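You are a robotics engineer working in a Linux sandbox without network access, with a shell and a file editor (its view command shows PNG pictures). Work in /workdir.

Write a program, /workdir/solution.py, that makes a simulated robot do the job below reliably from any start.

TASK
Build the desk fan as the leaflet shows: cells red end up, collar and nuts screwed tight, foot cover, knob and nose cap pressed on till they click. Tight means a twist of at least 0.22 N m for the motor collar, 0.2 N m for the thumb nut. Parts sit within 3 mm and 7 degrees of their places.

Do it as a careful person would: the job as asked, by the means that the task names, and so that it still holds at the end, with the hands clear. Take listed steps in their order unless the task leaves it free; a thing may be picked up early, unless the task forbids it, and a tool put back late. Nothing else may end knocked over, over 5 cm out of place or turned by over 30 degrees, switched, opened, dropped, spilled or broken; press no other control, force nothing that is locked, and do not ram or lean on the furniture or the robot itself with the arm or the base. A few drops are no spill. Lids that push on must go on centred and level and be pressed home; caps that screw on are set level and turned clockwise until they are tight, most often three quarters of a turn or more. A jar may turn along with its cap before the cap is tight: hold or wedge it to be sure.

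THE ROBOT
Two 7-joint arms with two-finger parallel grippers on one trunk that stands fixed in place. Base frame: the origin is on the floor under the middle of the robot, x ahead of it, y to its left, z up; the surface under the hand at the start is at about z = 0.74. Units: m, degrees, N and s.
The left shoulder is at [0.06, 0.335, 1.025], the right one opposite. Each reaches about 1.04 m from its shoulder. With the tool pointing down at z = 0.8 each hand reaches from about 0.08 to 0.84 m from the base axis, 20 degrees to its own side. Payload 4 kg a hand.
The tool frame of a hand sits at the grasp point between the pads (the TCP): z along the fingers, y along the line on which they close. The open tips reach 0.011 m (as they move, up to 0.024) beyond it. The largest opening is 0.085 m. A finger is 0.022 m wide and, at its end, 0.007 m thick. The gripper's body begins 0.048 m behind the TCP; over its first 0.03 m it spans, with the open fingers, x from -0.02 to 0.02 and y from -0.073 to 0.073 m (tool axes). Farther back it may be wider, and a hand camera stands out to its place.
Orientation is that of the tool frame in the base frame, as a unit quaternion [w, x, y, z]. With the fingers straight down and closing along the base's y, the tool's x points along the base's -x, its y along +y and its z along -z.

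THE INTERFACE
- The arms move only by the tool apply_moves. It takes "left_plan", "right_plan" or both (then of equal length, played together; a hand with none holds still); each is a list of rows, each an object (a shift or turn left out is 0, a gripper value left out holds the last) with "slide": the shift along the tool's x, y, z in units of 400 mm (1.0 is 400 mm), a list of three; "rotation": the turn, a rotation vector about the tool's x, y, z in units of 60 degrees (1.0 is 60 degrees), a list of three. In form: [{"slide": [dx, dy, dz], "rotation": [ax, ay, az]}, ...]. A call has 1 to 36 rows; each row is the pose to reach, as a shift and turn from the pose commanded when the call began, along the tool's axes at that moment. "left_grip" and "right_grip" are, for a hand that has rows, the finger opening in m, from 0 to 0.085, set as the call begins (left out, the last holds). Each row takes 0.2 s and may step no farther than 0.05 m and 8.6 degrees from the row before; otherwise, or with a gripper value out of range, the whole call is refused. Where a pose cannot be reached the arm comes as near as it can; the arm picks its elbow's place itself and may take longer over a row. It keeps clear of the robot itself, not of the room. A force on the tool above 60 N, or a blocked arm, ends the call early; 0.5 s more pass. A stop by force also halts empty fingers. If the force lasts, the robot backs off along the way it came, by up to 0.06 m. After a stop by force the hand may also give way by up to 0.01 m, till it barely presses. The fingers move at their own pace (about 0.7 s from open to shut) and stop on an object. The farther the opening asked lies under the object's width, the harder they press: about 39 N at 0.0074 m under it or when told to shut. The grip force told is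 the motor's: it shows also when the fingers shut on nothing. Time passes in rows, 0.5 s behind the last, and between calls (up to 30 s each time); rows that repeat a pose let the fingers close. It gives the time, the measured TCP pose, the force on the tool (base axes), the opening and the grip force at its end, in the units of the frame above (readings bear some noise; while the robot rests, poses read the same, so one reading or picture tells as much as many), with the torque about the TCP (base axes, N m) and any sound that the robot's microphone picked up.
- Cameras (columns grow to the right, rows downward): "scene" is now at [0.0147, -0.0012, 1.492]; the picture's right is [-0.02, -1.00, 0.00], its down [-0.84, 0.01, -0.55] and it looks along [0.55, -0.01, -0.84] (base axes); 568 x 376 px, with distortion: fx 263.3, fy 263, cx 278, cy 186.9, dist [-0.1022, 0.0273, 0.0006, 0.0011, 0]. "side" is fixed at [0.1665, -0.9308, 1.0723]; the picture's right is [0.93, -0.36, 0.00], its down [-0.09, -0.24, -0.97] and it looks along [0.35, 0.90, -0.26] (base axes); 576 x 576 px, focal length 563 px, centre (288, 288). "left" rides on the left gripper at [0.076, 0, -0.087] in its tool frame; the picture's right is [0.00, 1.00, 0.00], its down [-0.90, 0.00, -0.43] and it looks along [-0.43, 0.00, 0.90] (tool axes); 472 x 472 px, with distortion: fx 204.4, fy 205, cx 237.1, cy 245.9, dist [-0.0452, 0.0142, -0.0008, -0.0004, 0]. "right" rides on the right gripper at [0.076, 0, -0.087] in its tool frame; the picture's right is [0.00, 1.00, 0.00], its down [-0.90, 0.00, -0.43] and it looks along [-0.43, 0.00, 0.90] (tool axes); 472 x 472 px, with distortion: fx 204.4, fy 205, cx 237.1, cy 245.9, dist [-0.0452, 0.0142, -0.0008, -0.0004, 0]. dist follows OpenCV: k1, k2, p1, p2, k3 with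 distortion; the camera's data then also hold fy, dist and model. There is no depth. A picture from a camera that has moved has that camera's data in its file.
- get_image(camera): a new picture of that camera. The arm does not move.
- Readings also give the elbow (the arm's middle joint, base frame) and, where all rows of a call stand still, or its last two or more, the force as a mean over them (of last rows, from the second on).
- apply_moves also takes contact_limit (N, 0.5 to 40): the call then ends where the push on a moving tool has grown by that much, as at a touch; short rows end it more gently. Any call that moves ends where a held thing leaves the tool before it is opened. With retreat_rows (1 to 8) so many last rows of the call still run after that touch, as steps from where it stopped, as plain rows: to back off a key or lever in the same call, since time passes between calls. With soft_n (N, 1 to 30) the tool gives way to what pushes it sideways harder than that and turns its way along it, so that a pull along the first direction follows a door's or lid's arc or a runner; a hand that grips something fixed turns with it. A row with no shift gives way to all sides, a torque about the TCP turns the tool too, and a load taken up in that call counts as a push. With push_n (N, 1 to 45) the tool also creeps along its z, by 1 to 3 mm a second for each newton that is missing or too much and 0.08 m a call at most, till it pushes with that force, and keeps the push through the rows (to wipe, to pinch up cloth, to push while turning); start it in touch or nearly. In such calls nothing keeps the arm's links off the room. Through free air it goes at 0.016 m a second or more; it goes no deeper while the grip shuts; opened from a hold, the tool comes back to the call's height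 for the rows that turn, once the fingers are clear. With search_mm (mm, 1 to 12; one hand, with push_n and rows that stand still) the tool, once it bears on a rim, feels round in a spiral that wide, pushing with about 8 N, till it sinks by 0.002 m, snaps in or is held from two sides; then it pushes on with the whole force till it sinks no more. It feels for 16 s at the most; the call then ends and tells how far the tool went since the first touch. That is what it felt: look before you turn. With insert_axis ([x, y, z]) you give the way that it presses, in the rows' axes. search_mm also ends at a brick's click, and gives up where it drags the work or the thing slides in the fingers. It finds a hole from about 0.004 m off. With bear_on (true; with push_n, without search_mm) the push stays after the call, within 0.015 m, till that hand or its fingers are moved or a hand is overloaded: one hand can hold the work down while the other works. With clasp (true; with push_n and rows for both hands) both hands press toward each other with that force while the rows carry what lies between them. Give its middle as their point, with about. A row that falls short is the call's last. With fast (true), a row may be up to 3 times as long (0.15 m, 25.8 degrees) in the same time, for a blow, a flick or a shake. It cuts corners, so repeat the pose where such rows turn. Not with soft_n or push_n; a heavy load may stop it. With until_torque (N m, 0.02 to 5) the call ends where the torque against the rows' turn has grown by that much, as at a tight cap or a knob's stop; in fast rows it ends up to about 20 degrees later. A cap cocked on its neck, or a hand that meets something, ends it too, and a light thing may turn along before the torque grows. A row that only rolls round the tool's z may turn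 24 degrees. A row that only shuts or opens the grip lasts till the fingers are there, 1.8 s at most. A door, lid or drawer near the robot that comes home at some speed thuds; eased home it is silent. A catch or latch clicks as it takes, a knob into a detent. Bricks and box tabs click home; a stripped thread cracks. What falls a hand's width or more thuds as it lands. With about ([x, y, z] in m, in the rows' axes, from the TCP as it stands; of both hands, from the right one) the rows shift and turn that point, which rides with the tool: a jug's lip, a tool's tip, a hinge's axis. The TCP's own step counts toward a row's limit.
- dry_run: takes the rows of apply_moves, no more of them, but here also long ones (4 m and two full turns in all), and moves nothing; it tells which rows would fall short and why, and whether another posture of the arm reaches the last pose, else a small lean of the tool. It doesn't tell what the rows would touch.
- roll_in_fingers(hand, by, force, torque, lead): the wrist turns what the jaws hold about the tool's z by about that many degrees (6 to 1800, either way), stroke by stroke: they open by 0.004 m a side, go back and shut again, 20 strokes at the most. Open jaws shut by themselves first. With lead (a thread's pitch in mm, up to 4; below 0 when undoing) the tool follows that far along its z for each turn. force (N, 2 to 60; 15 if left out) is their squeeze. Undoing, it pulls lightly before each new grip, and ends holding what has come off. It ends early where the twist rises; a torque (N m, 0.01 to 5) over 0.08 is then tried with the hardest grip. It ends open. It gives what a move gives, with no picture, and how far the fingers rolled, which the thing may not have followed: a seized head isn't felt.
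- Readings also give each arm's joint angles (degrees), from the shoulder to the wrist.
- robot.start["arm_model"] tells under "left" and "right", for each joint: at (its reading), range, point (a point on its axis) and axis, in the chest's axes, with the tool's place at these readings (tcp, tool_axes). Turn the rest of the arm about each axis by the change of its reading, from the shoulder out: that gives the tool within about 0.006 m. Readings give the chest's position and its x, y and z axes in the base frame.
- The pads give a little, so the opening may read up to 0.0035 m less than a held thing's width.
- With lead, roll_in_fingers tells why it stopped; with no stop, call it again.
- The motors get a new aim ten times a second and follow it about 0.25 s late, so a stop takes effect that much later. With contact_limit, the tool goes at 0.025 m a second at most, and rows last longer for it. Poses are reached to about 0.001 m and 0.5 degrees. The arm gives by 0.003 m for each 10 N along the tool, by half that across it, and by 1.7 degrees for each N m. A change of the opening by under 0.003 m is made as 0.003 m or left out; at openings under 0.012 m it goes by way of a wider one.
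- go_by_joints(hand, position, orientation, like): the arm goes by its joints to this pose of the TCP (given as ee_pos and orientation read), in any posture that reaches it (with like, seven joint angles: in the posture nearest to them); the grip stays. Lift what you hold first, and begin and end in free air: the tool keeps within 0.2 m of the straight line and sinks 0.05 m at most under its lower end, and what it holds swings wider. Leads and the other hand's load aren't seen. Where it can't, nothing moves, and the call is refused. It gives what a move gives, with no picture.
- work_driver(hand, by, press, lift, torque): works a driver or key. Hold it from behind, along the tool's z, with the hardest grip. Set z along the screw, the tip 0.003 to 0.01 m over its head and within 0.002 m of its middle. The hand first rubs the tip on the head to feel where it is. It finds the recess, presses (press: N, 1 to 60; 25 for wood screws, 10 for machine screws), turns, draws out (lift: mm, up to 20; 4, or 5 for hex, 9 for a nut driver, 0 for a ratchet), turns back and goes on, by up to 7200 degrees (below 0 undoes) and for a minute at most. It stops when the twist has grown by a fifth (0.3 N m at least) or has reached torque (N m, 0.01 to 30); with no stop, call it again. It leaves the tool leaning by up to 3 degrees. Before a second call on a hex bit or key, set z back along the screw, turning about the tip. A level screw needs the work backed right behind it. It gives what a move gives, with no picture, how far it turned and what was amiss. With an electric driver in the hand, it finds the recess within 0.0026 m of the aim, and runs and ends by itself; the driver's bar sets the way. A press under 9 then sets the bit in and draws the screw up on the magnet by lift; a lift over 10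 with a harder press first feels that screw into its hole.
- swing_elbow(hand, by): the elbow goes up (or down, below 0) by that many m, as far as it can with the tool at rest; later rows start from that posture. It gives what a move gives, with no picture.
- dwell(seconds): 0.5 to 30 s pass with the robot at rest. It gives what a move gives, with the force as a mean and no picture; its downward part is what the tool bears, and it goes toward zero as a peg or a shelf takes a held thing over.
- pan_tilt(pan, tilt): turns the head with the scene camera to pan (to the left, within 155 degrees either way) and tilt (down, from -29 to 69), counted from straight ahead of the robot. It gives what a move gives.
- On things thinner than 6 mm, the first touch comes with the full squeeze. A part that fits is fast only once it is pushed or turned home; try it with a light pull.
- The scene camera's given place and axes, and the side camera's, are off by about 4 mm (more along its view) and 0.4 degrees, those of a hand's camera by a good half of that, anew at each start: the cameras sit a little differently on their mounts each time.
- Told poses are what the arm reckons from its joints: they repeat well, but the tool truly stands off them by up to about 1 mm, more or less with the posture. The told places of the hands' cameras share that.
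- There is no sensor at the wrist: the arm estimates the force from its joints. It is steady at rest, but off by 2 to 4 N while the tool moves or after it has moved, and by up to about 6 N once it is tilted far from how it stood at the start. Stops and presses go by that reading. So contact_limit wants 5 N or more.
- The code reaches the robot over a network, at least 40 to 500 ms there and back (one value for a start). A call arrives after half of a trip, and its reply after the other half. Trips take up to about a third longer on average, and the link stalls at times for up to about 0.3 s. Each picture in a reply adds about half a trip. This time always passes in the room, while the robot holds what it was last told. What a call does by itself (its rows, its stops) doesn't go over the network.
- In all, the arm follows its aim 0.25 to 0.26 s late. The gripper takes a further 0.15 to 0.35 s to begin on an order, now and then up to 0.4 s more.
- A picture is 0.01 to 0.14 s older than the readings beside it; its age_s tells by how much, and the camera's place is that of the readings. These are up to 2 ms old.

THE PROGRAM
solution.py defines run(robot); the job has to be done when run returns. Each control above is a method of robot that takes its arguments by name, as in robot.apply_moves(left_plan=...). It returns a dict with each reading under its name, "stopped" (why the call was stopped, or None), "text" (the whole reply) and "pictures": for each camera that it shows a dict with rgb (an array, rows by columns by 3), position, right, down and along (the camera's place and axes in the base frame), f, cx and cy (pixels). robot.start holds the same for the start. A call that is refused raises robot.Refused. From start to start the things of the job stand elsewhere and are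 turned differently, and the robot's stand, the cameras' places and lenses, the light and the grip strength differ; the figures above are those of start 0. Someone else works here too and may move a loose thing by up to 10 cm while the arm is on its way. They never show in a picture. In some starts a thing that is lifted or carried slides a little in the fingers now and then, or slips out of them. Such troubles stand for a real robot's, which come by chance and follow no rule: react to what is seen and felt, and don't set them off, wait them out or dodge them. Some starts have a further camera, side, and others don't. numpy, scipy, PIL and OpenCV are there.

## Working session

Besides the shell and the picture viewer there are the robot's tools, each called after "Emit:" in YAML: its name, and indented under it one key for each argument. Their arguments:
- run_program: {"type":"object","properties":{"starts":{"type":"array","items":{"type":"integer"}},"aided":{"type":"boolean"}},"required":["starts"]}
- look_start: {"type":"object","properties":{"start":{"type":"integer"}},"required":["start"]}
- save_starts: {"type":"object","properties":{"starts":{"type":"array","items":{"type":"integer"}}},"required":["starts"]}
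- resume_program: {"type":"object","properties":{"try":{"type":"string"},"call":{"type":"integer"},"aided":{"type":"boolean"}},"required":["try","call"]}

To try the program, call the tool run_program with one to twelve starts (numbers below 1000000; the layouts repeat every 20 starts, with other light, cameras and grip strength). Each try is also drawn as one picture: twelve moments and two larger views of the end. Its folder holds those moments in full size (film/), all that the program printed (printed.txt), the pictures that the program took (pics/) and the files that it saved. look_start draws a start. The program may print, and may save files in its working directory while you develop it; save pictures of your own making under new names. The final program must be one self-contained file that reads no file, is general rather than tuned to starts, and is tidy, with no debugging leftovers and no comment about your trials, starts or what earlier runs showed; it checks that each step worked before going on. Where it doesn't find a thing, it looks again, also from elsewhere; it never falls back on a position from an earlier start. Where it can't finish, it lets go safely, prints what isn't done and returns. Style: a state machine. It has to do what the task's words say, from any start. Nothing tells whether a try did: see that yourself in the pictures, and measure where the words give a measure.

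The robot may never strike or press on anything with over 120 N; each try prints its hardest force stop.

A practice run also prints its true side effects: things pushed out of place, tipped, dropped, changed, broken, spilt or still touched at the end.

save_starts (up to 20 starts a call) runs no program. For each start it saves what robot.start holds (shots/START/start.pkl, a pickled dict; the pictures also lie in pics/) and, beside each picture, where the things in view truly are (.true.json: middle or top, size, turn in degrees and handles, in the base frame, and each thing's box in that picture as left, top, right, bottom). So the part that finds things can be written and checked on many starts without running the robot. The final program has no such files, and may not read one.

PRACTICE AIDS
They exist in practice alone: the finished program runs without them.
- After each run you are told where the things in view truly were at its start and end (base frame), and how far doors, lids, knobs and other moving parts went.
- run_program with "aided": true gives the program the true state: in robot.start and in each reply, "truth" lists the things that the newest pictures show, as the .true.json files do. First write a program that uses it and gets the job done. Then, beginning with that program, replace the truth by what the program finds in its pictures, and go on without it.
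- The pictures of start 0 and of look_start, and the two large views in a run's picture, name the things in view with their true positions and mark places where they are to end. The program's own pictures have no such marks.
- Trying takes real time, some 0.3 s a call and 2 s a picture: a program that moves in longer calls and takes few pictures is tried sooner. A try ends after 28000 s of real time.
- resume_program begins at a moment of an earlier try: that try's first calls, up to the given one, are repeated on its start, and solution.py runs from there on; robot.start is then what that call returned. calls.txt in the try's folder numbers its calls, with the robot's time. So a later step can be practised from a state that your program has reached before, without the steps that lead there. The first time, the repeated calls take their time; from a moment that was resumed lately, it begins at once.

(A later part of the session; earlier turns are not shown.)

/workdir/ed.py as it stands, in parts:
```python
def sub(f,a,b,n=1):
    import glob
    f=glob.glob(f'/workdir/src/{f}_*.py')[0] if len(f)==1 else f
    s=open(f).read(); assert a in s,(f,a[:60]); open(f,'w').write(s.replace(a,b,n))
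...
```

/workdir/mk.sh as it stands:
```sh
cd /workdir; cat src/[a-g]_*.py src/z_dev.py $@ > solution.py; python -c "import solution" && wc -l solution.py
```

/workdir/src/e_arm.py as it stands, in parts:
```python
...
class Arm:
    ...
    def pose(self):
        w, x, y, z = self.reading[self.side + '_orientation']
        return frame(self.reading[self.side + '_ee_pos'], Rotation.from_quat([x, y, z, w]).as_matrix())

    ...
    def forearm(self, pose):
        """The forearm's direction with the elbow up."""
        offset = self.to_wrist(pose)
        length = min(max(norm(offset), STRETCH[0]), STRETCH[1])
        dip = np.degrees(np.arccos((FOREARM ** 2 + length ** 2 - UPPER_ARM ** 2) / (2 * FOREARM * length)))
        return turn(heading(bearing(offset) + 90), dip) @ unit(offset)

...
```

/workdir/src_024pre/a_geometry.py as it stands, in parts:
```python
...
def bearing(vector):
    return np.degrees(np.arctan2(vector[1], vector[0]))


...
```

```bash
cd /workdir; wc -l src/*.py; cat src/e_arm.py
```

```text
   245 src/a_geometry.py
   157 src/b_shapes.py
   327 src/c_vision.py
   348 src/d_bench.py
   264 src/e_arm.py
   134 src/f_plan.py
   456 src/g_machine.py
   103 src/z_dev.py
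  2034 total


# ---------------------------------------------------------------- an arm

SHOULDERS = {'left': np.array([0.06, 0.335, 1.025]), 'right': np.array([0.06, -0.335, 1.025])}
UPPER_ARM, FOREARM, HAND = 0.4207, 0.3144, 0.3095
STRETCH = (0.29, 0.726)     # from the shoulder to the wrist
LEAST_BEND, MOST_BEND, MOST_TWIST = 10, 110, 140
ELBOW_UP = [0, 20, 0, 80, 0, 80, 0]
WIDE_OPEN = 0.085
TRAVEL_GAP = 14 * MM
ROW_TURN, MOST_ROWS = 8.4, 36
GIVE = 0.3 * MM     # for each newton along the tool
WRIST_GIVE, WRIST_PLAY = 1.7, 0.25  # degrees: for each N m, and from friction alone
PUSH_STEP = 1.5 * MM


class Slipped(Exception):
    """The part has left the fingers."""


class Blocked(Exception):
    """A move through free air met something or fell short."""


def pointing(direction, yaw):
    """The tool's axes with the fingers along direction and the camera on the side of yaw."""
    return swing(-Z, direction) @ turn(Z, yaw) @ np.diag([1.0, -1, -1])


def raised(pose, height):
    return shifted(pose, height * Z)


class Arm:
    def __init__(self, robot, side, bench):
        self.robot, self.side, self.bench = robot, side, bench
        self.shoulder = SHOULDERS[side]
        self.home = frame(self.shoulder * (0, 1.55, 1) + 0.36 * X, pointing(-Z, 0))
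        self.camera = Camera(robot.start['pictures'][side])
        self.reading = robot.start
        self.aim = self.pose    # the commanded pose, from which rows are counted
        self.load = None        # the held part's body, posed in the tool's frame
        self.clicks = 0         # how many have been heard

    @property
    def pose(self):
        w, x, y, z = self.reading[self.side + '_orientation']
        return frame(self.reading[self.side + '_ee_pos'], Rotation.from_quat([x, y, z, w]).as_matrix())

    @property
    def width(self):
        return self.reading[self.side + '_grip_width']

    @property
    def force(self):
        return np.array(self.reading[self.side + '_contact_force'])

    @property
    def held(self):
        return Body(self.load.shape, self.pose @ self.load.pose)

    # ---- reach

    def to_wrist(self, pose):
        return pose[:3, 3] - HAND * pose[:3, 2] - self.shoulder

    def forearm(self, pose):
        """The forearm's direction with the elbow up."""
        offset = self.to_wrist(pose)
        length = min(max(norm(offset), STRETCH[0]), STRETCH[1])
        dip = np.degrees(np.arccos((FOREARM ** 2 + length ** 2 - UPPER_ARM ** 2) / (2 * FOREARM * length)))
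        return turn(heading(bearing(offset) + 90), dip) @ unit(offset)

    def twist(self, pose):
        """About what the last joint reads in this pose."""
        return bearing(-self.forearm(pose) @ pose[:3, :3] * (-1, 1, 1))

    def yaw(self, pose):
        """The hand's yaw, counted the way round that its last joint allows."""
        about = bearing(self.to_wrist(pose)) + self.twist(pose)
        return about + wrap(bearing(swing(pose[:3, 2], -Z) @ pose[:3, 0]) - about)

    def overreach(self, pose):
        """1 if the wrist would be too far out or bent too far, -1 if too near or so straight that it might flip, else 0."""
        offset, forearm = self.to_wrist(pose), self.forearm(pose)
        if norm(offset) < STRETCH[0] or offset[0] < 0.1:
            return -1
        if norm(offset) > STRETCH[1] or angle(forearm, pose[:3, 2]) > MOST_BEND:
            return 1
        return -int(angle(turn(heading(bearing(offset) + 90), 90) @ forearm, pose[:3, 2]) > 90 - LEAST_BEND)

    def strain(self, pose):
        """How awkward the pose is; infinite if it is out of reach."""
        twist = self.twist(pose)
        if abs(twist) > MOST_TWIST or self.overreach(pose):
            return np.inf
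        stretch = max(0, norm(self.to_wrist(pose)) - 0.7)
        return (twist / 130) ** 2 + (angle(pose[:3, 2], -Z) / 35) ** 2 + (stretch / 0.04) ** 2

    def within_reach(self, pose, about):
        """The pose, leant about a point as far as it takes to reach it."""
        side = unit(np.cross(about - self.shoulder, Z))
        for _ in range(30):
            way = self.overreach(pose)
            if not way:
                break
            pose = turned(pose, turn(side, 2 * way), about)
        return pose

    # ---- moves

    def between(self, a, b, step, step_turn=ROW_TURN):
        """Poses from a to b; the hand turns the way round that its last joint allows."""
        yaws = self.yaw(a), self.yaw(b)
        lean = turn_of(swing(a[:3, 2], b[:3, 2]))
        shift = b[:3, 3] - a[:3, 3]
        count = max(1, int(np.ceil(max(norm(shift) / step, (norm(lean) + abs(yaws[1] - yaws[0])) / step_turn) - 1e-6)))
        return [frame(a[:3, 3] + t * shift, pointing(turn(lean, t) @ a[:3, 2], yaws[0] + t * (yaws[1] - yaws[0])))
                for t in np.arange(1, count + 1) / count]

    def rows(self, poses):
        steps = [inverse(self.aim) @ pose for pose in poses]
        return [{'slide': (step[:3, 3] / 0.4).tolist(), 'rotation': (turn_of(step[:3, :3]) / 60).tolist()} for step in steps]

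    def move(self, *goals, step=0.04, opening=None, rest=0, **stops):
        """Goes straight from goal to goal. Tells whether one of the stops asked for ended the move."""
        path = [pose for a, b in zip((self.aim, *goals), goals) for pose in self.between(a, b, step)]
        path += path[-1:] * rest
        options = stops if opening is None else {**stops, self.side + '_grip': float(np.clip(opening, 0, WIDE_OPEN))}
        for first in range(0, len(path), MOST_ROWS):
            poses = path[first:first + MOST_ROWS]
            self.reading = self.robot.apply_moves(**{self.side + '_plan': self.rows(poses)}, **options)
            self.clicks += any(sound in str(self.reading.get('heard')) for sound in ('click', 'snap'))
            stopped, short = self.reading['stopped'], 'out of reach' in self.reading['text']
            self.aim = self.pose if stopped or short else poses[-1]
            if self.load and opening is None and ('left the tool' in (stopped or '') or self.width < 2 * MM):
                raise Slipped
            if stopped and not stops or short and norm(poses[-1][:3, 3] - self.pose[:3, 3]) > 4 * MM:
                raise Blocked(stopped or 'the arm fell short')
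            if stopped:
                return True
        return False

    def grip(self, opening):
        self.move(self.aim, opening=opening)

    def settle(self):
        """Takes the little that the joints' friction left over into the next move."""
        if norm(self.force) > 15:
            raise Blocked('the hand leans on something')
        self.aim = self.pose

    def approach(self, pose):
        self.move(pose, step=0.012, rest=2)
        self.settle()

    def feel(self, pose, force, step=4 * MM):
        """Goes toward the pose till it meets that force; tells whether it did."""
        return self.move(pose, step=step, rest=1, contact_limit=force)

    def feel_round(self, force):
        """Feels in a spiral for the hole under the held part and pushes it in; gives the pose that it ends in."""
        self.move(self.aim, rest=1, push_n=force, search_mm=4, insert_axis=(-self.aim[2, :3]).tolist())
        pose = self.pose
        self.aim = raised(pose, -max(0, self.force[2]) * GIVE)
        self.move(pose, step=2 * MM)
        return pose

    def push(self, force):
        """Presses down step by step till something clicks or that force is reached, and eases off again."""
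        clicks, most = self.clicks, self.force[2] + force
        for _ in range(int(force * 2 * GIVE / PUSH_STEP) + 4):
            self.feel(raised(self.aim, -PUSH_STEP), 25)
            if self.clicks > clicks or self.force[2] > most:
                break
        self.move(raised(self.aim, self.pose[2, 3] - self.aim[2, 3]), step=5 * MM, contact_limit=40)

    def wind(self, axis, degrees, pitch=0, **options):
        """Turns about an upright axis, following a thread of that pitch."""
        angles = spaced(0, abs(degrees), ROW_TURN - 0.1)[1:] * np.sign(degrees)
        return self.move(*[raised(turned(self.aim, turn(Z, a), axis), pitch * a / 360) for a in angles], **options)

    def untwist(self, opening):
        """Opens the fingers and tells the clockwise twist that they held.

        It shows more clearly than in the torque readings in how far the wrist has given way and springs back.
        """
        bent = self.pose[:3, :3]
        self.move(self.aim, opening=opening, rest=2)
        given, sprung = (turn_of(bent @ pose[:3, :3].T)[2] for pose in (self.aim, self.pose))
        return min(given - WRIST_PLAY, sprung) / WRIST_GIVE

    def turned_since(self, pose, most):
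        """By how much the hand has turned about the upright since it was in that pose; most is what was asked."""
        return most / 2 + wrap(bearing(self.aim[:3, 1]) - bearing(pose[:3, 1]) - most / 2)

    def headroom(self, pose, skyline, opening):
        """How far the hand has to rise from this pose to pass over everything, with its load."""
        rise = skyline.rise(pose, hand_boxes(0, opening, TRAVEL_GAP))
        if self.load:
            rise = max(rise, skyline.rise(pose @ self.load.pose, solid_boxes(self.load.shape, TRAVEL_GAP)))
        return rise + TRAVEL_GAP

    def travel(self, goal, opening=None):
        """Goes to the goal up, over and down, as high as it takes to pass what stands between."""
        self.mend_posture()
        skyline, widest = self.bench.skyline(), max(self.width, opening or 0)
        step = 0.02 if self.load else 0.035
        path = [self.aim, *self.between(self.aim, goal, step)]
        for _ in range(2):
            heights = maximum_filter1d([pose[2, 3] + self.headroom(pose, skyline, widest) for pose in path], 3)
            heights = np.maximum(heights, [pose[2, 3] for pose in path])
            heights = np.minimum(np.maximum.accumulate(heights), np.maximum.accumulate(heights[::-1])[::-1])
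            path = [raised(pose, height - pose[2, 3]) for pose, height in zip(path, heights)]
            path = [self.within_reach(pose, pose[:3, 3]) for pose in path]
        if opening is not None and path[0][2, 3] > self.aim[2, 3] + MM:
            self.move(path[0], step=step)
        corner = path[-1:] * 2 * int(path[-1][2, 3] > goal[2, 3] + MM)    # the arm lags, and would cut it
        self.move(*path, *corner, goal, step=1.3 * step, opening=opening, rest=2)
        self.settle()

    def mend_posture(self):
        """Undoes a flipped wrist, and an elbow that has drifted to one side: both cost the last joint its range."""
        swivel, bend, roll = self.reading[self.side + '_joint angles'][4:]
        if bend < 0 or abs(swivel) > 120 or abs(roll) > 172:
            with contextlib.suppress(Blocked):
                self.move(self.within_reach(raised(self.aim, 0.12), self.aim[:3, 3]))
            return self.unfold()
        axis, elbow = unit(self.to_wrist(self.pose)), self.reading[self.side + '_elbow'] - self.shoulder
        spoke = elbow - (elbow @ axis) * axis
        droop = norm(spoke) * norm(axis[:2]) - spoke[2]
        if droop > 0.07 * norm(spoke):
            self.reading = self.robot.swing_elbow(hand=self.side, by=float(droop))
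            self.aim = self.pose

    def unfold(self):
        """Goes home in the posture that the reach is reckoned for."""
        x, y, z, w = Rotation.from_matrix(self.home[:3, :3]).as_quat()
        self.reading = self.robot.go_by_joints(hand=self.side, position=self.home[:3, 3].tolist(),
                                               orientation=[w, x, y, z], like=ELBOW_UP)
        self.aim = self.pose

    def park(self):
        if norm(self.pose[:3, 3] - self.home[:3, 3]) > 0.02:
            self.travel(self.home)

    # ---- pictures

    def view(self):
        picture = self.robot.get_image(camera=self.side)['pictures'][self.side]
        return View(self.camera, picture, Body(hand_shape(self.width), self.pose))

    def look(self, target, distance, slope=0, side=0, twist=0):
        """A view of the target from slope degrees off the vertical, toward side, counted from the shoulder's side."""
        outward, skyline = bearing(target - self.shoulder), self.bench.skyline()
        sight = turn(np.cross(heading(outward + side), Z), slope) @ -Z
        axes = pointing(unit(sight - Z + 0.25 * heading(outward + twist)), outward + twist)
        for distance in distance + np.arange(0, 0.2, 0.01):
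            pose = self.within_reach(frame(target - distance * sight - axes @ CAMERA, axes), target)
            if self.headroom(pose, skyline, WIDE_OPEN) <= 0:
                break
        self.travel(pose, WIDE_OPEN)
        return self.view()
```

```bash
cd /workdir; cat src/f_plan.py; cat /tmp/a.py
```

```text
# ---------------------------------------------------------------- planning a grasp

SLANTS = (0, 8, 15, 22, 30, 37, 45, 53, 60, 75, 90, 105, 120, 127, 135, 143, 150, 165, 180)
MOST_LEAN = 62
PLAYS = (14 * MM, 7 * MM)       # by how much the fingers are wider than the part on their way in
TIGHT, ROOMY, UNDER = 1.5 * MM, 6 * MM, 1.2 * MM    # gaps beside and under the fingers
LIFT = 0.05
LEAST_STROKE = 40


@dataclass
class Stance:
    pose: np.ndarray    # the part's
    opening: float
    fall: float         # the part is let go this far over the pose
    cost: float


@dataclass
class Plan:
    arm: Arm
    grip: Grip
    hold: np.ndarray    # the tool's pose in the part's frame
    start: Stance
    goal: Stance
    seat: int           # None if the part is only put down
    cost: float
    in_place: bool = False  # the part has entered its seat already, and is not to be lifted


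def holds(kind, seating):
    """Each grip with the tool's pose in the part's frame, and what that costs; a slanted pad takes it near its corner."""
    for grip, slant in itertools.product(kind.grips, sorted({*SLANTS, *np.negative(SLANTS[:-1])}, key=abs)):
        if seating and (not grip.fits or abs(slant) > MOST_LEAN):
            continue
        depths = spaced(*grip.depth, max(1.5 * MM, np.ptp(grip.depth) / 4))[::-1]
        for closing, depth in itertools.product([Y] if grip.across is None else [grip.across, -grip.across], depths):
            along = turn(closing, slant) @ (X if abs(closing[2]) == 1 else -Z)
            axes = np.column_stack([np.cross(closing, along), closing, along])
            aside = 5 * MM * np.clip(axes[2, 0] / 0.3, -1, 1) * (abs(slant) < 45 and abs(closing[2]) < 1)
            hold = frame(grip.centre + axes @ (aside, 0, depth - fingertip(grip.width)), axes)
            yield grip, hold, 0.8 * ((grip.depth[1] - depth) / np.ptp(grip.depth)) ** 2


def crowding(tool, grip, opening, skyline, beside):
    """How far the hand would have to rise for its fingers to close, with that gap beside them."""
    return skyline.rise(tool, hand_boxes(grip.width, opening, beside)) + UNDER


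def best_stance(arm, grip, hold, choices, skyline, rise, most_fall, most_cost, shape=None):
    """Of the part's poses with their costs, the one in which the arm best has it in this hold.

    If the part's shape is given, the hand has to come down over that too.
    """
    ranked = []
    for pose, cost in choices:
        tool = pose @ hold
        if angle(tool[:3, 2], -Z) <= MOST_LEAN and abs(tool[2, 1]) < 0.3 and arm.strain(tool) < np.inf:
            ranked.append((cost + arm.strain(raised(tool, rise)) + 4 * abs(tool[2, 1]), pose))
    best = None
    for (cost, pose), play in itertools.product(sorted(ranked, key=lambda choice: choice[0]), PLAYS):
        if cost >= most_cost:
            break
        tool, opening = pose @ hold, min(grip.width + play, WIDE_OPEN)
        if shape and crowding(tool, grip, opening, Skyline(apply(pose, shape.cloud)), TIGHT) > 0:
            continue
        fall = max(0, crowding(tool, grip, opening, skyline, TIGHT))
        if fall <= most_fall:
            cost += fall / 0.01 + 0.3 * PLAYS.index(play) + (crowding(tool, grip, opening, skyline, ROOMY) > fall + MM)
            if cost < most_cost:
                best, most_cost = Stance(pose, opening, fall, cost), cost
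    return best


def stroke_range(arm, tool, axis, grip, opening, skyline, step):
    """How far the hand can turn about an upright axis: clockwise and counterclockwise, in degrees."""
    limits = []
    for way in (-step, step):
        free = 0
        while abs(free) < 2 * MOST_TWIST:
            pose = turned(tool, turn(Z, free + way), axis)
            if arm.strain(pose) == np.inf or crowding(pose, grip, opening, skyline, TIGHT) > 0:
                break
            free += way
        limits.append(free)
    return limits


def goal_stance(arm, kind, grip, hold, goals, skyline, seating, most_cost=np.inf):
    """The best stance at one of the goals; a part that only slides into its seat may be let go a little over it."""
    rise = kind.entry + 0.025 if seating else LIFT
    most_fall = np.clip(kind.entry - 6 * MM, 0, 12 * MM) * (seating and kind.joint == 'slide')
    goal = best_stance(arm, grip, hold, goals, skyline, rise, most_fall, most_cost)
    if goal and seating and kind.joint == 'screw':
        span = np.ptp(stroke_range(arm, goal.pose @ hold, goal.pose[:3, 3], grip, goal.opening, skyline, 4))
        if span < LEAST_STROKE:
            return None
        goal.cost += 200 / span - 0.7
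    return goal


def best_plan(arm, bench, part, goals, seat=None):
    """The cheapest way for the arm to take the part to one of the goals, which come with their costs."""
    kind, skyline, best = part.kind, bench.skyline(part), None
    starts = [(pose, 0) for pose in likenesses(kind, part.pose)]
    for grip, hold, cost in holds(kind, seat is not None):
        left = (best.cost if best else np.inf) - cost
        start = best_stance(arm, grip, hold, starts, skyline, LIFT, 0, left, kind.shape)
        goal = start and goal_stance(arm, kind, grip, hold, goals, skyline, seat is not None, left - start.cost)
        if goal and start.cost + goal.cost < left:
            best = Plan(arm, grip, hold, start, goal, seat, cost + start.cost + goal.cost)
    return best


def seat_goals(bench, kind, seat):
    return [(pose, 0) for pose in likenesses(kind, bench.seat(kind, seat))]


def rest_goals(arm, bench, part, up, near):
    """New poses on free spots with this direction of the part up, best those with its top or an end toward the arm."""
    kind, tip = part.kind, swing(up, Z)
    corners = (kind.shape.corners - kind.shape.middle) @ tip.T
    lengthwise = np.argmax(np.ptp(kind.shape.corners, axis=0) * (1 - abs(up)))
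    goals = []
    for spot, cost in bench.free_spots(part, norm(corners[:, :2]).max(), near):
        for yaw in range(0, 360, 15):
            axes = turn(Z, yaw) @ tip
            pose = frame(spot - corners[:, 2].min() * Z - axes @ kind.shape.middle, axes)
            outward = unit((spot - arm.shoulder)[:2]) @ axes[:2]
            if not any(alike(kind, pose, old) for old in part.rests):
                goals.append((pose, cost + 1 + (-abs(outward[1]) if lengthwise == 1 else outward[2])))
    return goals
exec(open('lib.py').read())
r=Run('023_start20'); a=Arm(FakeRobot(r),'left',Bench())
m=pickle.load(open('shots/0/start.pkl','rb'))['arm_model']['left']
def fk(q):
    T=np.eye(4)
    for p,ax,at,x in zip(m['point'],m['axis'],m['at'],q): T=T@turned(np.eye(4),turn(ax,x-at),np.array(p))
    return frame((0,0,1.0248))@T@frame(m['tcp'],np.array(m['tool_axes']).T)
import re
Q=[eval(l[l.rindex('['):]) for f in glob.glob('runs/023_*/log.txt') for l in open(f) if "swing {'hand': 'left'" in l]
for q in Q[::3]:
    T=fk(q); old=wrap(bearing(swing(T[:3,2],-Z)@T[:3,0])-bearing(a.to_wrist(T)))
    print(np.round(q[4:]),'twist %.0f old %.0f lean %.0f over %d'%(a.twist(T),old,angle(T[:3,2],-Z),a.overreach(T)))
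```

```bash
cd /workdir; cat ed.py; python - <<'E'
exec(open('ed.py').read())
sub('e','''        """About what the last joint reads in this pose."""
        return bearing(-self.forearm(pose) @ pose[:3, :3] * (-1, 1, 1))
''','''        """About how far the last joint is turned in this pose, counterclockwise as seen from above."""
        return bearing(self.forearm(pose) @ pose[:3, :3])
''')
E
cat lib.py | head -30; sh mk.sh; python /tmp/a.py | head -30
```

```text
def sub(f,a,b,n=1):
    import glob
    f=glob.glob(f'/workdir/src/{f}_*.py')[0] if len(f)==1 else f
    s=open(f).read(); assert a in s,(f,a[:60]); open(f,'w').write(s.replace(a,b,n))
def cut(f,a,b,new):
    import glob
    f=glob.glob(f'/workdir/src/{f}_*.py')[0] if len(f)==1 else f
    s=open(f).read(); i=s.index(a); j=s.index(b,i+1) if b else len(s); open(f,'w').write(s[:i]+new+s[j:])
import glob,json,time,sys,pickle
exec(''.join(open(f).read() for f in sorted(glob.glob('/workdir/src/[a-g]_*.py'))))
import dev
np.set_printoptions(suppress=True,linewidth=170,precision=2)
def mkview(cam,f,w=0.085):
    p=dev.loadcam(f); v=View(cam,p)
    Rm=np.array([[0,1,0],[-0.902,0,-0.4317],[-0.4317,0,0.902]]).T
    v.fingers=Body(hand_shape(w),v.told@inverse(frame(CAMERA,Rm))); return v
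def draw(v,bodies,k=1,others=None,col=(255,0,255),im=None):
    im=cv2.resize(v.rgb.astype(np.uint8),None,fx=k,fy=k,interpolation=cv2.INTER_CUBIC) if im is None else im
    for b in bodies:
        if b.pose is None: continue
        eye=apply(inverse(b.pose),v.eye); L=[]
        for s in b.shape.solids:
            e=s.edges
            if not any(x.edges for x in b.shape.solids): s.edges='tb'
            L+=s.outline(eye); s.edges=e
            
        P=apply(b.pose,np.vstack(L)[:,:3]); P=P[v.shows(P,[x for x in (others or bodies) if x.pose is not None])]
        for u in (v.project(P)+.5)*k-.5: im[int(round(u[1])),int(round(u[0]))]=col
    return im
def pp(T): return f'{(T[:3,3]*1e3).round(1)} t{angle(T[:3,2],Z):.0f} y{bearing(T[:3,0]):.0f}'
class Run:
    def __init__(s,name):
        s.d=glob.glob(f'/workdir/runs/{name}*')[0] if not name.count('_') else f'/workdir/runs/{name}'
        s.V,s.S,s.end=pickle.load(open(s.d+'/states.pkl','rb')); s.cams={}
        for side in ('left','right'):
            c=Camera(dev.loadcam(glob.glob(f'{s.d}/pics/*_{side}.png')[0])); c.mount_error,c.table_tone=s.end['cams'][side]; s.cams[side]=c
    def view(s,n):
        n,side,tool,w=[v for v in s.V if v[0]==n][0]
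2034 solution.py
[   7.   63. -101.] twist 109 old 100 lean 19 over 0
[ 16.  55. -32.] twist 40 old 24 lean 24 over 0
[29. 83. 64.] twist -59 old -69 lean 45 over 0
[ 55.  14. -78.] twist 94 old 26 lean 27 over -1
[-24. -46. -12.] twist 178 old 31 lean 53 over -1
[-167.  -65.  152.] twist 20 old 20 lean 0 over 0
[-168.  -72.  134.] twist 40 old 40 lean 0 over 0
[-15.  57.  10.] twist -0 old 0 lean 7 over 0
[-66.  34. -54.] twist 50 old 112 lean 45 over -1
[-19.  66.  11.] twist -0 old -0 lean 7 over 0
[  81.   24. -127.] twist 129 old 51 lean 45 over -1
[-18.  78.  14.] twist -7 old -7 lean 0 over 0
[  6.  72. -99.] twist 106 old 101 lean 19 over 0
[  54.   43. -124.] twist 130 old 82 lean 45 over 0
[  11.   59. -104.] twist 112 old 101 lean 19 over 0
[ -9.  63. 106.] twist -113 old -103 lean 19 over 0
[-14.  52.  15.] twist -4 old -4 lean 1 over 0
[ -8.  59. 105.] twist -114 old -103 lean 19 over 0
[-170.   17.   81.] twist -176 old 70 lean 60 over -1
[ -0.  74. -15.] twist 20 old 17 lean 23 over 0
[ 9. 79. 96.] twist -101 old -99 lean 22 over 0
[  6.  50. -18.] twist 30 old 16 lean 17 over 0
[  4.  71. -98.] twist 105 old 99 lean 19 over 0
[-1. 81. 97.] twist -101 old -98 lean 20 over 0
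[-58.  56. -86.] twist 95 old 120 lean 36 over 0
```

```bash
cd /workdir; cat src/g_machine.py
```

```text
# ---------------------------------------------------------------- the state machine

MOST_TRIES, MOST_SECONDS = 14, 4500
HOVER, RAKE = 14 * MM, 0.075
TOUCH, GRIPPED_PRESS, FINGERTIP_PRESS = 6, 22, 46   # N
TIGHT_TWIST, STOP_TWIST = 0.27, 0.35                # N m
TEST_TURN, MOST_STROKES = 12, 90


class GiveUp(Exception):
    """The job cannot be taken any farther."""


class Job:
    """Each state is a method that returns the next state."""

    def __init__(self, robot):
        self.robot, self.bench = robot, Bench()
        self.arms = [Arm(robot, side, self.bench) for side in SHOULDERS]
        self.arm, self.part, self.plan = self.arms[0], None, None
        self.views = []         # of the part, since it was last moved
        self.load_support = 0   # how clearly the held part's edges showed when it was taken

    def work(self):
        state = self.survey
        while state:
            if self.arm.reading['time_s'] > MOST_SECONDS and not self.arm.load:
                raise GiveUp('the work takes too long')
            try:
                state = state()
            except Slipped:
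                state = self.dropped
            except (Blocked, self.robot.Refused) as reason:
                print('Blocked:', reason)
                self.count_try()
                state = self.back_off

    def count_try(self):
        if self.part is None:
            raise GiveUp('the arms cannot look round the bench')
        self.part.tries += 1
        if self.part.tries > MOST_TRIES:
            raise GiveUp(f'the {self.part.kind.name} does not go into its place')

    def use(self, arm):
        if arm is not self.arm:
            self.arm.park()
        self.arm = arm
        return arm

    def arms_for(self, point):
        """The arms, the one on the point's side of the jig first."""
        return self.arms if point[1] > self.bench.jig.pose[1, 3] + 0.08 else self.arms[::-1]

    # ---- finding things

    def survey(self):
        bench = self.bench
        for arm in self.arms:
            arm.unfold()
        for pan, tilt in ((-8, 48), (-20, 55), (5, 42)):
            self.robot.pan_tilt(pan=pan, tilt=tilt)
            picture = self.robot.get_image(camera='scene')['pictures']['scene']
            if bench.find_jig(View(Camera(picture), picture)):
                break
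        else:
            raise GiveUp('the jig is not to be seen')
        views = []
        for arm, side in zip(self.arms, (1, -1)):
            self.calibrate(self.use(arm))
            views.append([arm.look(bench.base.pose[:3, 3] + (x, side * y, 0), 0.25) for x in (0.07, -0.13) for y in (0.22, 0.38)])
        left, right = views
        if not (bench.find_tray(right) or bench.find_tray([self.arm.look(bench.base.pose[:3, 3] - 0.28 * Y, 0.36)])):
            raise GiveUp('the tray is not to be seen')
        middle, tray = bench.base.pose[:2, 3], bench.tray.pose[:2, 3]
        for kind in (DRUM, GUARD, ROTOR, COVER):
            bench.take_stock(kind, left, middle + (-0.3, 0.08), middle + (0.36, 0.56))
        for kind in (CELL, SWITCH, MOTOR, COLLAR, KNOB, BUSH, NUT, CAP):
            bench.take_stock(kind, right, tray - 0.18, tray + 0.18)
        bench.outline = cv2.convexHull(bench.cloud(*bench.fixtures)[:, :2].astype(np.float32))[:, 0]
        return self.choose

    def calibrate(self, arm):
        """Learns how the arm's camera sits, from views of the base from all round."""
        bench = self.bench
        for distance in (0.19, 0.23, 0.16):
            middle = bench.base.pose[:3, 3] + (-0.025, 0, 0.02)
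            views = [arm.look(middle, distance, *stand) for stand in ((0, 0, 0), (35, 0, 0), (25, 70, 80), (25, -70, -80))]
            views[0].learn_table(bench.base.pose[:3, 3])
            if bench.fit_mount(arm.camera, views):
                return
        raise GiveUp('the base is not to be made out in the jig')

    def choose(self):
        """Takes up the next part of the leaflet."""
        waiting = [part for part in self.bench.parts if part.seat is None]
        if not waiting:
            return None
        self.part = min((part for part in waiting if part.kind is waiting[0].kind), key=lambda part: part.pose is None)
        return self.look

    def look(self):
        """Looks at the part from close by."""
        bench, part = self.bench, self.part
        self.count_try()
        if part.last_seen is None:
            return self.search
        target = part.last_seen
        arm = self.use(self.arms_for(target)[0])
        stands = [(35, 0), (0, 0)]
        if part.disturbed:
            stands = [(35, 110), (35, -110)] + stands
        elif part.pose is not None and abs(part.pose[2, 2]) < 0.5:
            stands[0] = 45, self.end_side()
        distance = 0.13 + 0.6 * part.shape.radius
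        self.views = [arm.look(target, distance, *stand) for stand in stands]
        if not bench.locate(part, self.views):
            return self.search
        if norm(part.middle - target) > 0.03:
            return self.look
        for side in (0, 180):
            if part.kind.hole and not hole_shows(self.views, part.kind, part.pose):
                self.views.append(arm.look(target, distance, 50, self.end_side() + side))
                if not bench.locate(part, self.views):
                    return self.search
        part.disturbed = False
        bench.check_neighbours(part, self.views)
        return self.make_plan

    def end_side(self):
        """On which side of the part that end lies which is nearer to the arm."""
        return wrap(2 * (bearing(self.part.pose[:3, 2]) - bearing(self.part.middle - self.arm.shoulder))) / 2

    def search(self):
        """Looks for a lost part round where it was, and then all over the bench."""
        bench, part = self.bench, self.part
        part.disturbed, middle = True, bench.base.pose[:3, 3]
        spots = [middle + (x, y, 0) for x in (-0.17, -0.02, 0.12) for y in np.arange(-0.48, 0.5, 0.16)]
        likeliest = part.last_seen
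        if likeliest is None:
            likeliest = bench.tray.middle if part.shape.radius < 0.05 else middle + 0.3 * Y
        for spot in sorted(spots, key=lambda spot: norm(spot - likeliest)):
            arm = self.use(self.arms_for(spot)[0])
            views = [arm.look(spot, 0.22, slope) for slope in (0, 25)]
            found = bench.search(part, views, spot[:2] - NEARBY, spot[:2] + NEARBY)
            if found:
                part.place(found[0].pose)
                return self.look
        raise GiveUp(f'the {part.kind.name} is not to be found')

    # ---- moving a part

    def destinations(self, arm, body, seat):
        """Where the arm may take the part, the best first: the seat or None, and the poses with their costs."""
        bench, part = self.bench, self.part
        if seat is not None:
            yield seat, seat_goals(bench, part.kind, seat)
        for up in [Z] if body.pose[2, 2] > 0.7 else [Z, Y, -Y, X, -X]:
            near = body.middle if up @ body.pose[2, :3] < 0.99 else bench.base.pose[:3, 3] - 0.1 * X
            yield None, rest_goals(arm, bench, part, up, near)

    def make_plan(self):
        """Plans to take the part to its seat, or else to put it down in a better way."""
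        bench, part, arms = self.bench, self.part, self.arms_for(self.part.middle)
        seat, height = bench.seat_under(part)
        if seat is not None and height < PLACED and (part.fast or part.kind.joint == 'slide'):
            return self.done(seat)
        in_place, part.fast = seat is not None, False
        if in_place:
            part.place(raised(nearest_likeness(part.kind, bench.seat(part.kind, seat), part.pose), max(0, height)))
        else:
            seat, part.rests = bench.free_seats(part.kind)[0], (*part.rests, part.pose)
        for choices in zip(*[self.destinations(arm, part, seat) for arm in arms]):
            for arm, (number, goals) in zip(arms, choices):
                self.plan = best_plan(arm, bench, part, goals, number)
                if self.plan and (number is not None or not in_place):
                    self.plan.in_place = in_place
                    return self.pick
        print(f'The {part.kind.name} seems to lie where the fingers cannot take it.')
        part.disturbed, part.tries = True, part.tries + 2
        return self.look if in_place else self.rake

    def rake(self):
        """If the part lies too far out, draws it toward the arm with the closed fingertips behind it."""
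        part = self.part
        arm = self.use(self.arms_for(part.middle)[0])
        outward = unit((part.middle - arm.shoulder) * (1 - Z))
        tip = part.middle + outward * (((apply(part.pose, part.shape.cloud) - part.middle) @ outward).max() + 0.035)
        upright = frame(tip + (fingertip(0) + 3 * MM) * Z, pointing(-Z, bearing(outward)))
        tool = arm.within_reach(upright, tip)
        if arm.overreach(upright) <= 0 or self.bench.skyline().rise(tool, hand_boxes(0, 0, 3 * MM)) > 0:
            return self.look
        arm.travel(tool, 0)
        arm.feel(shifted(tool, -RAKE * outward), 10)
        return self.back_off

    def pick(self):
        """Makes sure from just over the part that it is still there, and takes it."""
        bench, part, plan = self.bench, self.part, self.plan
        arm, part.pose = self.use(plan.arm), plan.start.pose
        tool = part.pose @ plan.hold
        over = Skyline(apply(part.pose, part.shape.cloud)).rise(tool, hand_boxes(0, plan.start.opening, 0))
        arm.travel(arm.within_reach(raised(tool, over + 6 * MM), tool[:3, 3]), plan.start.opening)
        if not bench.still_there(part, arm.view(), self.views):
            return self.look
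        part.disturbed = True
        if arm.feel(part.pose @ plan.hold, 8, step=5 * MM):
            return self.back_off
        arm.grip(0)
        if not -4 * MM < arm.width - plan.grip.width < 2.5 * MM:
            arm.grip(plan.start.opening)
            return self.back_off
        pose = inverse(arm.pose) @ part.pose
        arm.load, part.pose = Body(part.shape, shifted(pose, -apply(pose, plan.grip.centre) * Y)), None
        part.disturbed, self.load_support = False, self.fit_load(arm.view())
        if plan.in_place:
            return self.insert
        arm.move(raised(arm.aim, 0.02), step=0.01)
        return self.carry

    def fit_load(self, view):
        """Fits the held part's place between the fingers a little better; tells how clearly its edges show there."""
        arm, held = self.arm, self.arm.held
        pinch, axes = apply(held.pose, self.plan.grip.centre), turn(Z, bearing(arm.pose[:3, 1]) - 90)
        freedom = (2, 0.8, 0.1, 0.3, 0.3, 2) if norm((held.middle - pinch)[:2]) > 0.06 else (1, 0.6, 0.1, 0.3, 0.3, 1)
        guesses = [Body(held.shape, turned(held.pose, turn(Z, yaw), pinch)) for yaw in self.part.kind.yaws]
        support, best = best_fit(guesses, [view], [], freedom, axes=axes)
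        arm.load.pose = inverse(arm.pose) @ best.pose
        return support

    def load_has_slid(self, view):
        """Follows the held part in the fingers. One that is held off its middle can swing as well as slide."""
        arm, held = self.arm, self.arm.held
        pinch = apply(held.pose, self.plan.grip.centre)
        slide = fit_slide(held, arm.pose[:3, 2], view, self.bench.bodies())
        arm.load.pose = shifted(arm.load.pose, slide * Z)
        support, before = self.fit_load(view), self.load_support
        self.load_support = support
        if support < 0.7 * before and norm(held.middle - pinch) > 12 * MM:
            better, swung = fit_swing(held, arm.pose, pinch, view)
            if better > max(0.3, 1.4 * support):
                arm.load.pose = inverse(arm.pose) @ swung.pose
                self.load_support = self.fit_load(view)
                return True
        return norm(apply(arm.held.pose, self.plan.grip.centre) - pinch) > PLACED

    def goal_tool(self):
        """The tool's pose with the part at its goal."""
        plan, goal = self.plan, self.plan.goal.pose
        if plan.seat is not None:
            goal = nearest_likeness(self.part.kind, self.bench.seat(self.part.kind, plan.seat), goal)
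        return goal @ inverse(self.arm.load.pose)

    def carry(self):
        """Takes the part to just over its goal, and looks how it and its seat stand."""
        arm, seating = self.arm, self.plan.seat is not None
        arm.travel(raised(self.goal_tool(), self.part.kind.entry * seating + HOVER))
        view = arm.view()
        if self.load_has_slid(view):
            print(f'The {self.part.kind.name} has slid in the fingers.')
            self.count_try()
            return self.new_goal
        if not seating:
            return self.put_down
        self.bench.fit_base([view], arm.held)
        return self.insert

    def new_goal(self):
        """Finds a goal for the part as it is held now."""
        arm, plan, skyline = self.arm, self.plan, self.bench.skyline()
        plan.hold = inverse(arm.load.pose)
        for seat, goals in self.destinations(arm, arm.held, plan.seat):
            goal = goal_stance(arm, self.part.kind, plan.grip, plan.hold, goals, skyline, seat is not None)
            if goal:
                plan.goal, plan.seat = goal, seat
                return self.carry
        self.lay_aside()
        return self.look

    def let_go(self, opening):
        arm, pose = self.arm, self.arm.held.pose
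        arm.load = None
        self.part.place(pose)
        arm.grip(opening)

    def put_down(self):
        self.arm.feel(raised(self.goal_tool(), -3 * MM), TOUCH)
        self.let_go(self.plan.goal.opening)
        self.part.place(self.plan.goal.pose)
        return self.look

    def lay_aside(self):
        """Lowers the held part on to the nearest free spot, whichever way up it is, and lets go."""
        arm, held = self.arm, self.arm.held
        spots = self.bench.free_spots(self.part, held.shape.radius + 0.01, held.middle)
        pose = shifted(arm.pose, (spots[0][0] - held.middle) * (1 - Z)) if spots else arm.pose
        pose = raised(pose, arm.headroom(pose, self.bench.skyline(), arm.width))
        arm.travel(arm.within_reach(pose, pose[:3, 3]))
        arm.feel(raised(arm.aim, -0.1), TOUCH)
        self.part.disturbed = True
        self.let_go(arm.width + PLAYS[0])

    def dropped(self):
        arm, part = self.arm, self.part
        print(f'The {part.kind.name} has slipped out of the fingers.')
        part.last_seen = np.append(arm.held.middle[:2], self.bench.table + 0.02)
        part.pose, part.disturbed, arm.load = None, True, None
        arm.grip(self.plan.grip.width + PLAYS[-1])
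        return self.back_off

    def back_off(self):
        """Draws the hand back up. With the part still in it, it is tried again, or now and then taken anew."""
        arm, kind = self.arm, self.part.kind
        if arm.load and self.plan.seat is not None and kind.catch \
                and norm(arm.held.pose[:3, 3] - self.bench.seat(kind, self.plan.seat)[:3, 3]) < kind.catch + MM:
            self.let_go(self.plan.goal.opening)
        with contextlib.suppress(Blocked):
            arm.move(arm.within_reach(raised(arm.pose, 0.03), arm.pose[:3, 3]), step=0.01)
        if not arm.load:
            return self.look
        if self.part.tries % 3:
            return self.carry
        self.plan.seat = None
        return self.new_goal

    # ---- fitting a part

    def gap(self):
        """How far the held part is over its seat."""
        return self.arm.pose[2, 3] - self.goal_tool()[2, 3]

    def insert(self):
        """Lowers the part into its seat, feeling round for it if it meets a rim."""
        arm, kind, tool, fall = self.arm, self.part.kind, self.goal_tool(), self.plan.goal.fall
        if self.gap() > kind.entry + 4 * MM:
            arm.approach(raised(tool, kind.entry + 4 * MM))
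        arm.clicks, depth = 0, tool[2, 3] + (fall or -2 * MM)
        caught = max(fall, kind.catch) + 2.5 * MM
        for force in (TOUCH + 2, GRIPPED_PRESS - 2, None):
            if not arm.feel(raised(tool, depth - tool[2, 3]), TOUCH) or self.gap() < caught:
                return self.fasten()
            if force:
                tool = arm.feel_round(force)
        self.count_try()
        return self.back_off

    def fasten(self):
        return {'slide': self.release, 'click': self.press, 'screw': self.screw}[self.part.kind.joint]

    def press(self):
        """Presses the part home in the fingers."""
        arm = self.arm
        if not arm.clicks:
            arm.push(GRIPPED_PRESS)
        self.part.fast, arm.clicks = arm.clicks > 0, 0
        self.let_go(self.plan.goal.opening)
        return self.check if self.part.fast else self.press_with_tips

    def press_with_tips(self):
        """Presses harder than the pads hold: with the fingertips on the part's top, either side of its middle."""
        arm, part = self.arm, self.part
        seat = self.bench.seat(part.kind, self.plan.seat)
        top, opening = apply(seat, np.ptp(part.shape.corners[:, 2]) * Z), 0.3 * self.plan.grip.width
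        axes = swing(arm.pose[:3, 2], -Z) @ arm.pose[:3, :3]
        tool = arm.within_reach(frame(top + fingertip(opening) * Z, axes), top)
        arm.travel(raised(tool, part.kind.catch + HOVER))
        arm.move(arm.aim, opening=opening, rest=4)
        arm.feel(raised(tool, -3 * MM), TOUCH)
        arm.push(FINGERTIP_PRESS)
        part.fast, arm.clicks = arm.clicks > 0, 0
        return self.check

    def screw(self):
        """Turns the part clockwise, stroke by stroke, till it holds a twist that shows it to be tight."""
        arm, kind = self.arm, self.part.kind
        axis, opening = arm.held.pose[:3, 3], self.plan.grip.width + PLAYS[-1]
        height, (clockwise, back) = self.screwing_height(axis, opening)
        end, at, total = clockwise + TEST_TURN, 0, 0
        for _ in range(MOST_STROKES):
            before = arm.aim
            if arm.wind(axis, end - at, kind.pitch, until_torque=STOP_TWIST):
                arm.wind(axis, -TEST_TURN, rest=1)
            done = arm.turned_since(before, end - at)
            at, total = at + done, total - done
            self.part.fast = arm.untwist(opening) > TIGHT_TWIST
            if self.part.fast or total > 360 * (kind.catch + 3 * MM) / kind.pitch:
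                break
            if at < end + 2 * TEST_TURN:
                before = arm.aim
                arm.wind(axis, back - at)
                at += arm.turned_since(before, back - at)
            arm.move(raised(arm.aim, height - arm.aim[2, 3]))
            arm.grip(0)
        return self.release

    def screwing_height(self, axis, opening):
        """The hand's height for a deep grip on the part once it is home, and how far the hand can turn there."""
        arm, grip, skyline = self.arm, self.plan.grip, self.bench.skyline()
        spare = grip.depth[1] - fingertip(grip.width) + apply(arm.load.pose, grip.centre)[2]
        choices = []
        for deeper in np.array([1, 0.5, 0]) * max(0, spare) * -arm.aim[2, 2]:
            tool = raised(arm.aim, -self.gap() - deeper)
            choices.append((tool[2, 3], stroke_range(arm, tool, axis, grip, opening, skyline, 4)))
        return next(choice for choice in choices if np.ptp(choice[1]) >= 0.7 * np.ptp(choices[-1][1]))

    def release(self):
        self.let_go(self.plan.goal.opening)
        return self.check

    def check(self):
        """Looks whether the part is in its seat, and has not stuck on the way down."""
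        arm, bench, part = self.arm, self.bench, self.part
        part.place(nearest_likeness(part.kind, bench.seat(part.kind, self.plan.seat), part.pose))
        self.views = [arm.look(part.middle, 0.12 + 0.6 * part.shape.radius, *stand) for stand in ((10, 0), (40, 30))]
        best = max((bench.sighting(part, raised(part.pose, height * MM), self.views, LEANING) for height in (0, 3, 6)),
                   key=lambda sighting: sighting.merit)
        offset = apply(best.pose, part.shape.middle) - part.middle
        least_merit = 0.35 if part.shape.radius > 0.05 else 0.12
        if best.merit < least_merit or norm(offset[:2]) > PLACED + MM or offset[2] > PLACED \
                or twisted(part.kind, best.pose, part.pose):
            part.place(best.pose)
            part.disturbed = True
        elif part.fast or part.kind.joint == 'slide':
            return self.done(self.plan.seat)
        return self.look

    def done(self, seat):
        part = self.part
        part.seat, part.pose = seat, nearest_likeness(part.kind, self.bench.seat(part.kind, seat), part.pose)
        print(f'The {part.kind.name} is in its place.')
        return self.choose

    # ---- the end

    def finish(self):
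        """Puts down what is held, takes the hands clear and says what is left to do."""
        for step in (self.lay_aside, self.lay_aside, lambda: self.let_go(WIDE_OPEN)):
            if self.arm.load:
                with contextlib.suppress(Slipped, Blocked, self.robot.Refused):
                    step()
        for arm in self.arms * 2:
            with contextlib.suppress(Blocked, self.robot.Refused):
                arm.park()
        left = [part.kind.name for part in self.bench.parts if part.seat is None]
        print('Not done: ' + ', '.join(left) if left else 'The fan is built.')


def run(robot):
    job = Job(robot)
    try:
        job.work()
    except GiveUp as reason:
        print('Giving up:', reason)
    job.finish()
```

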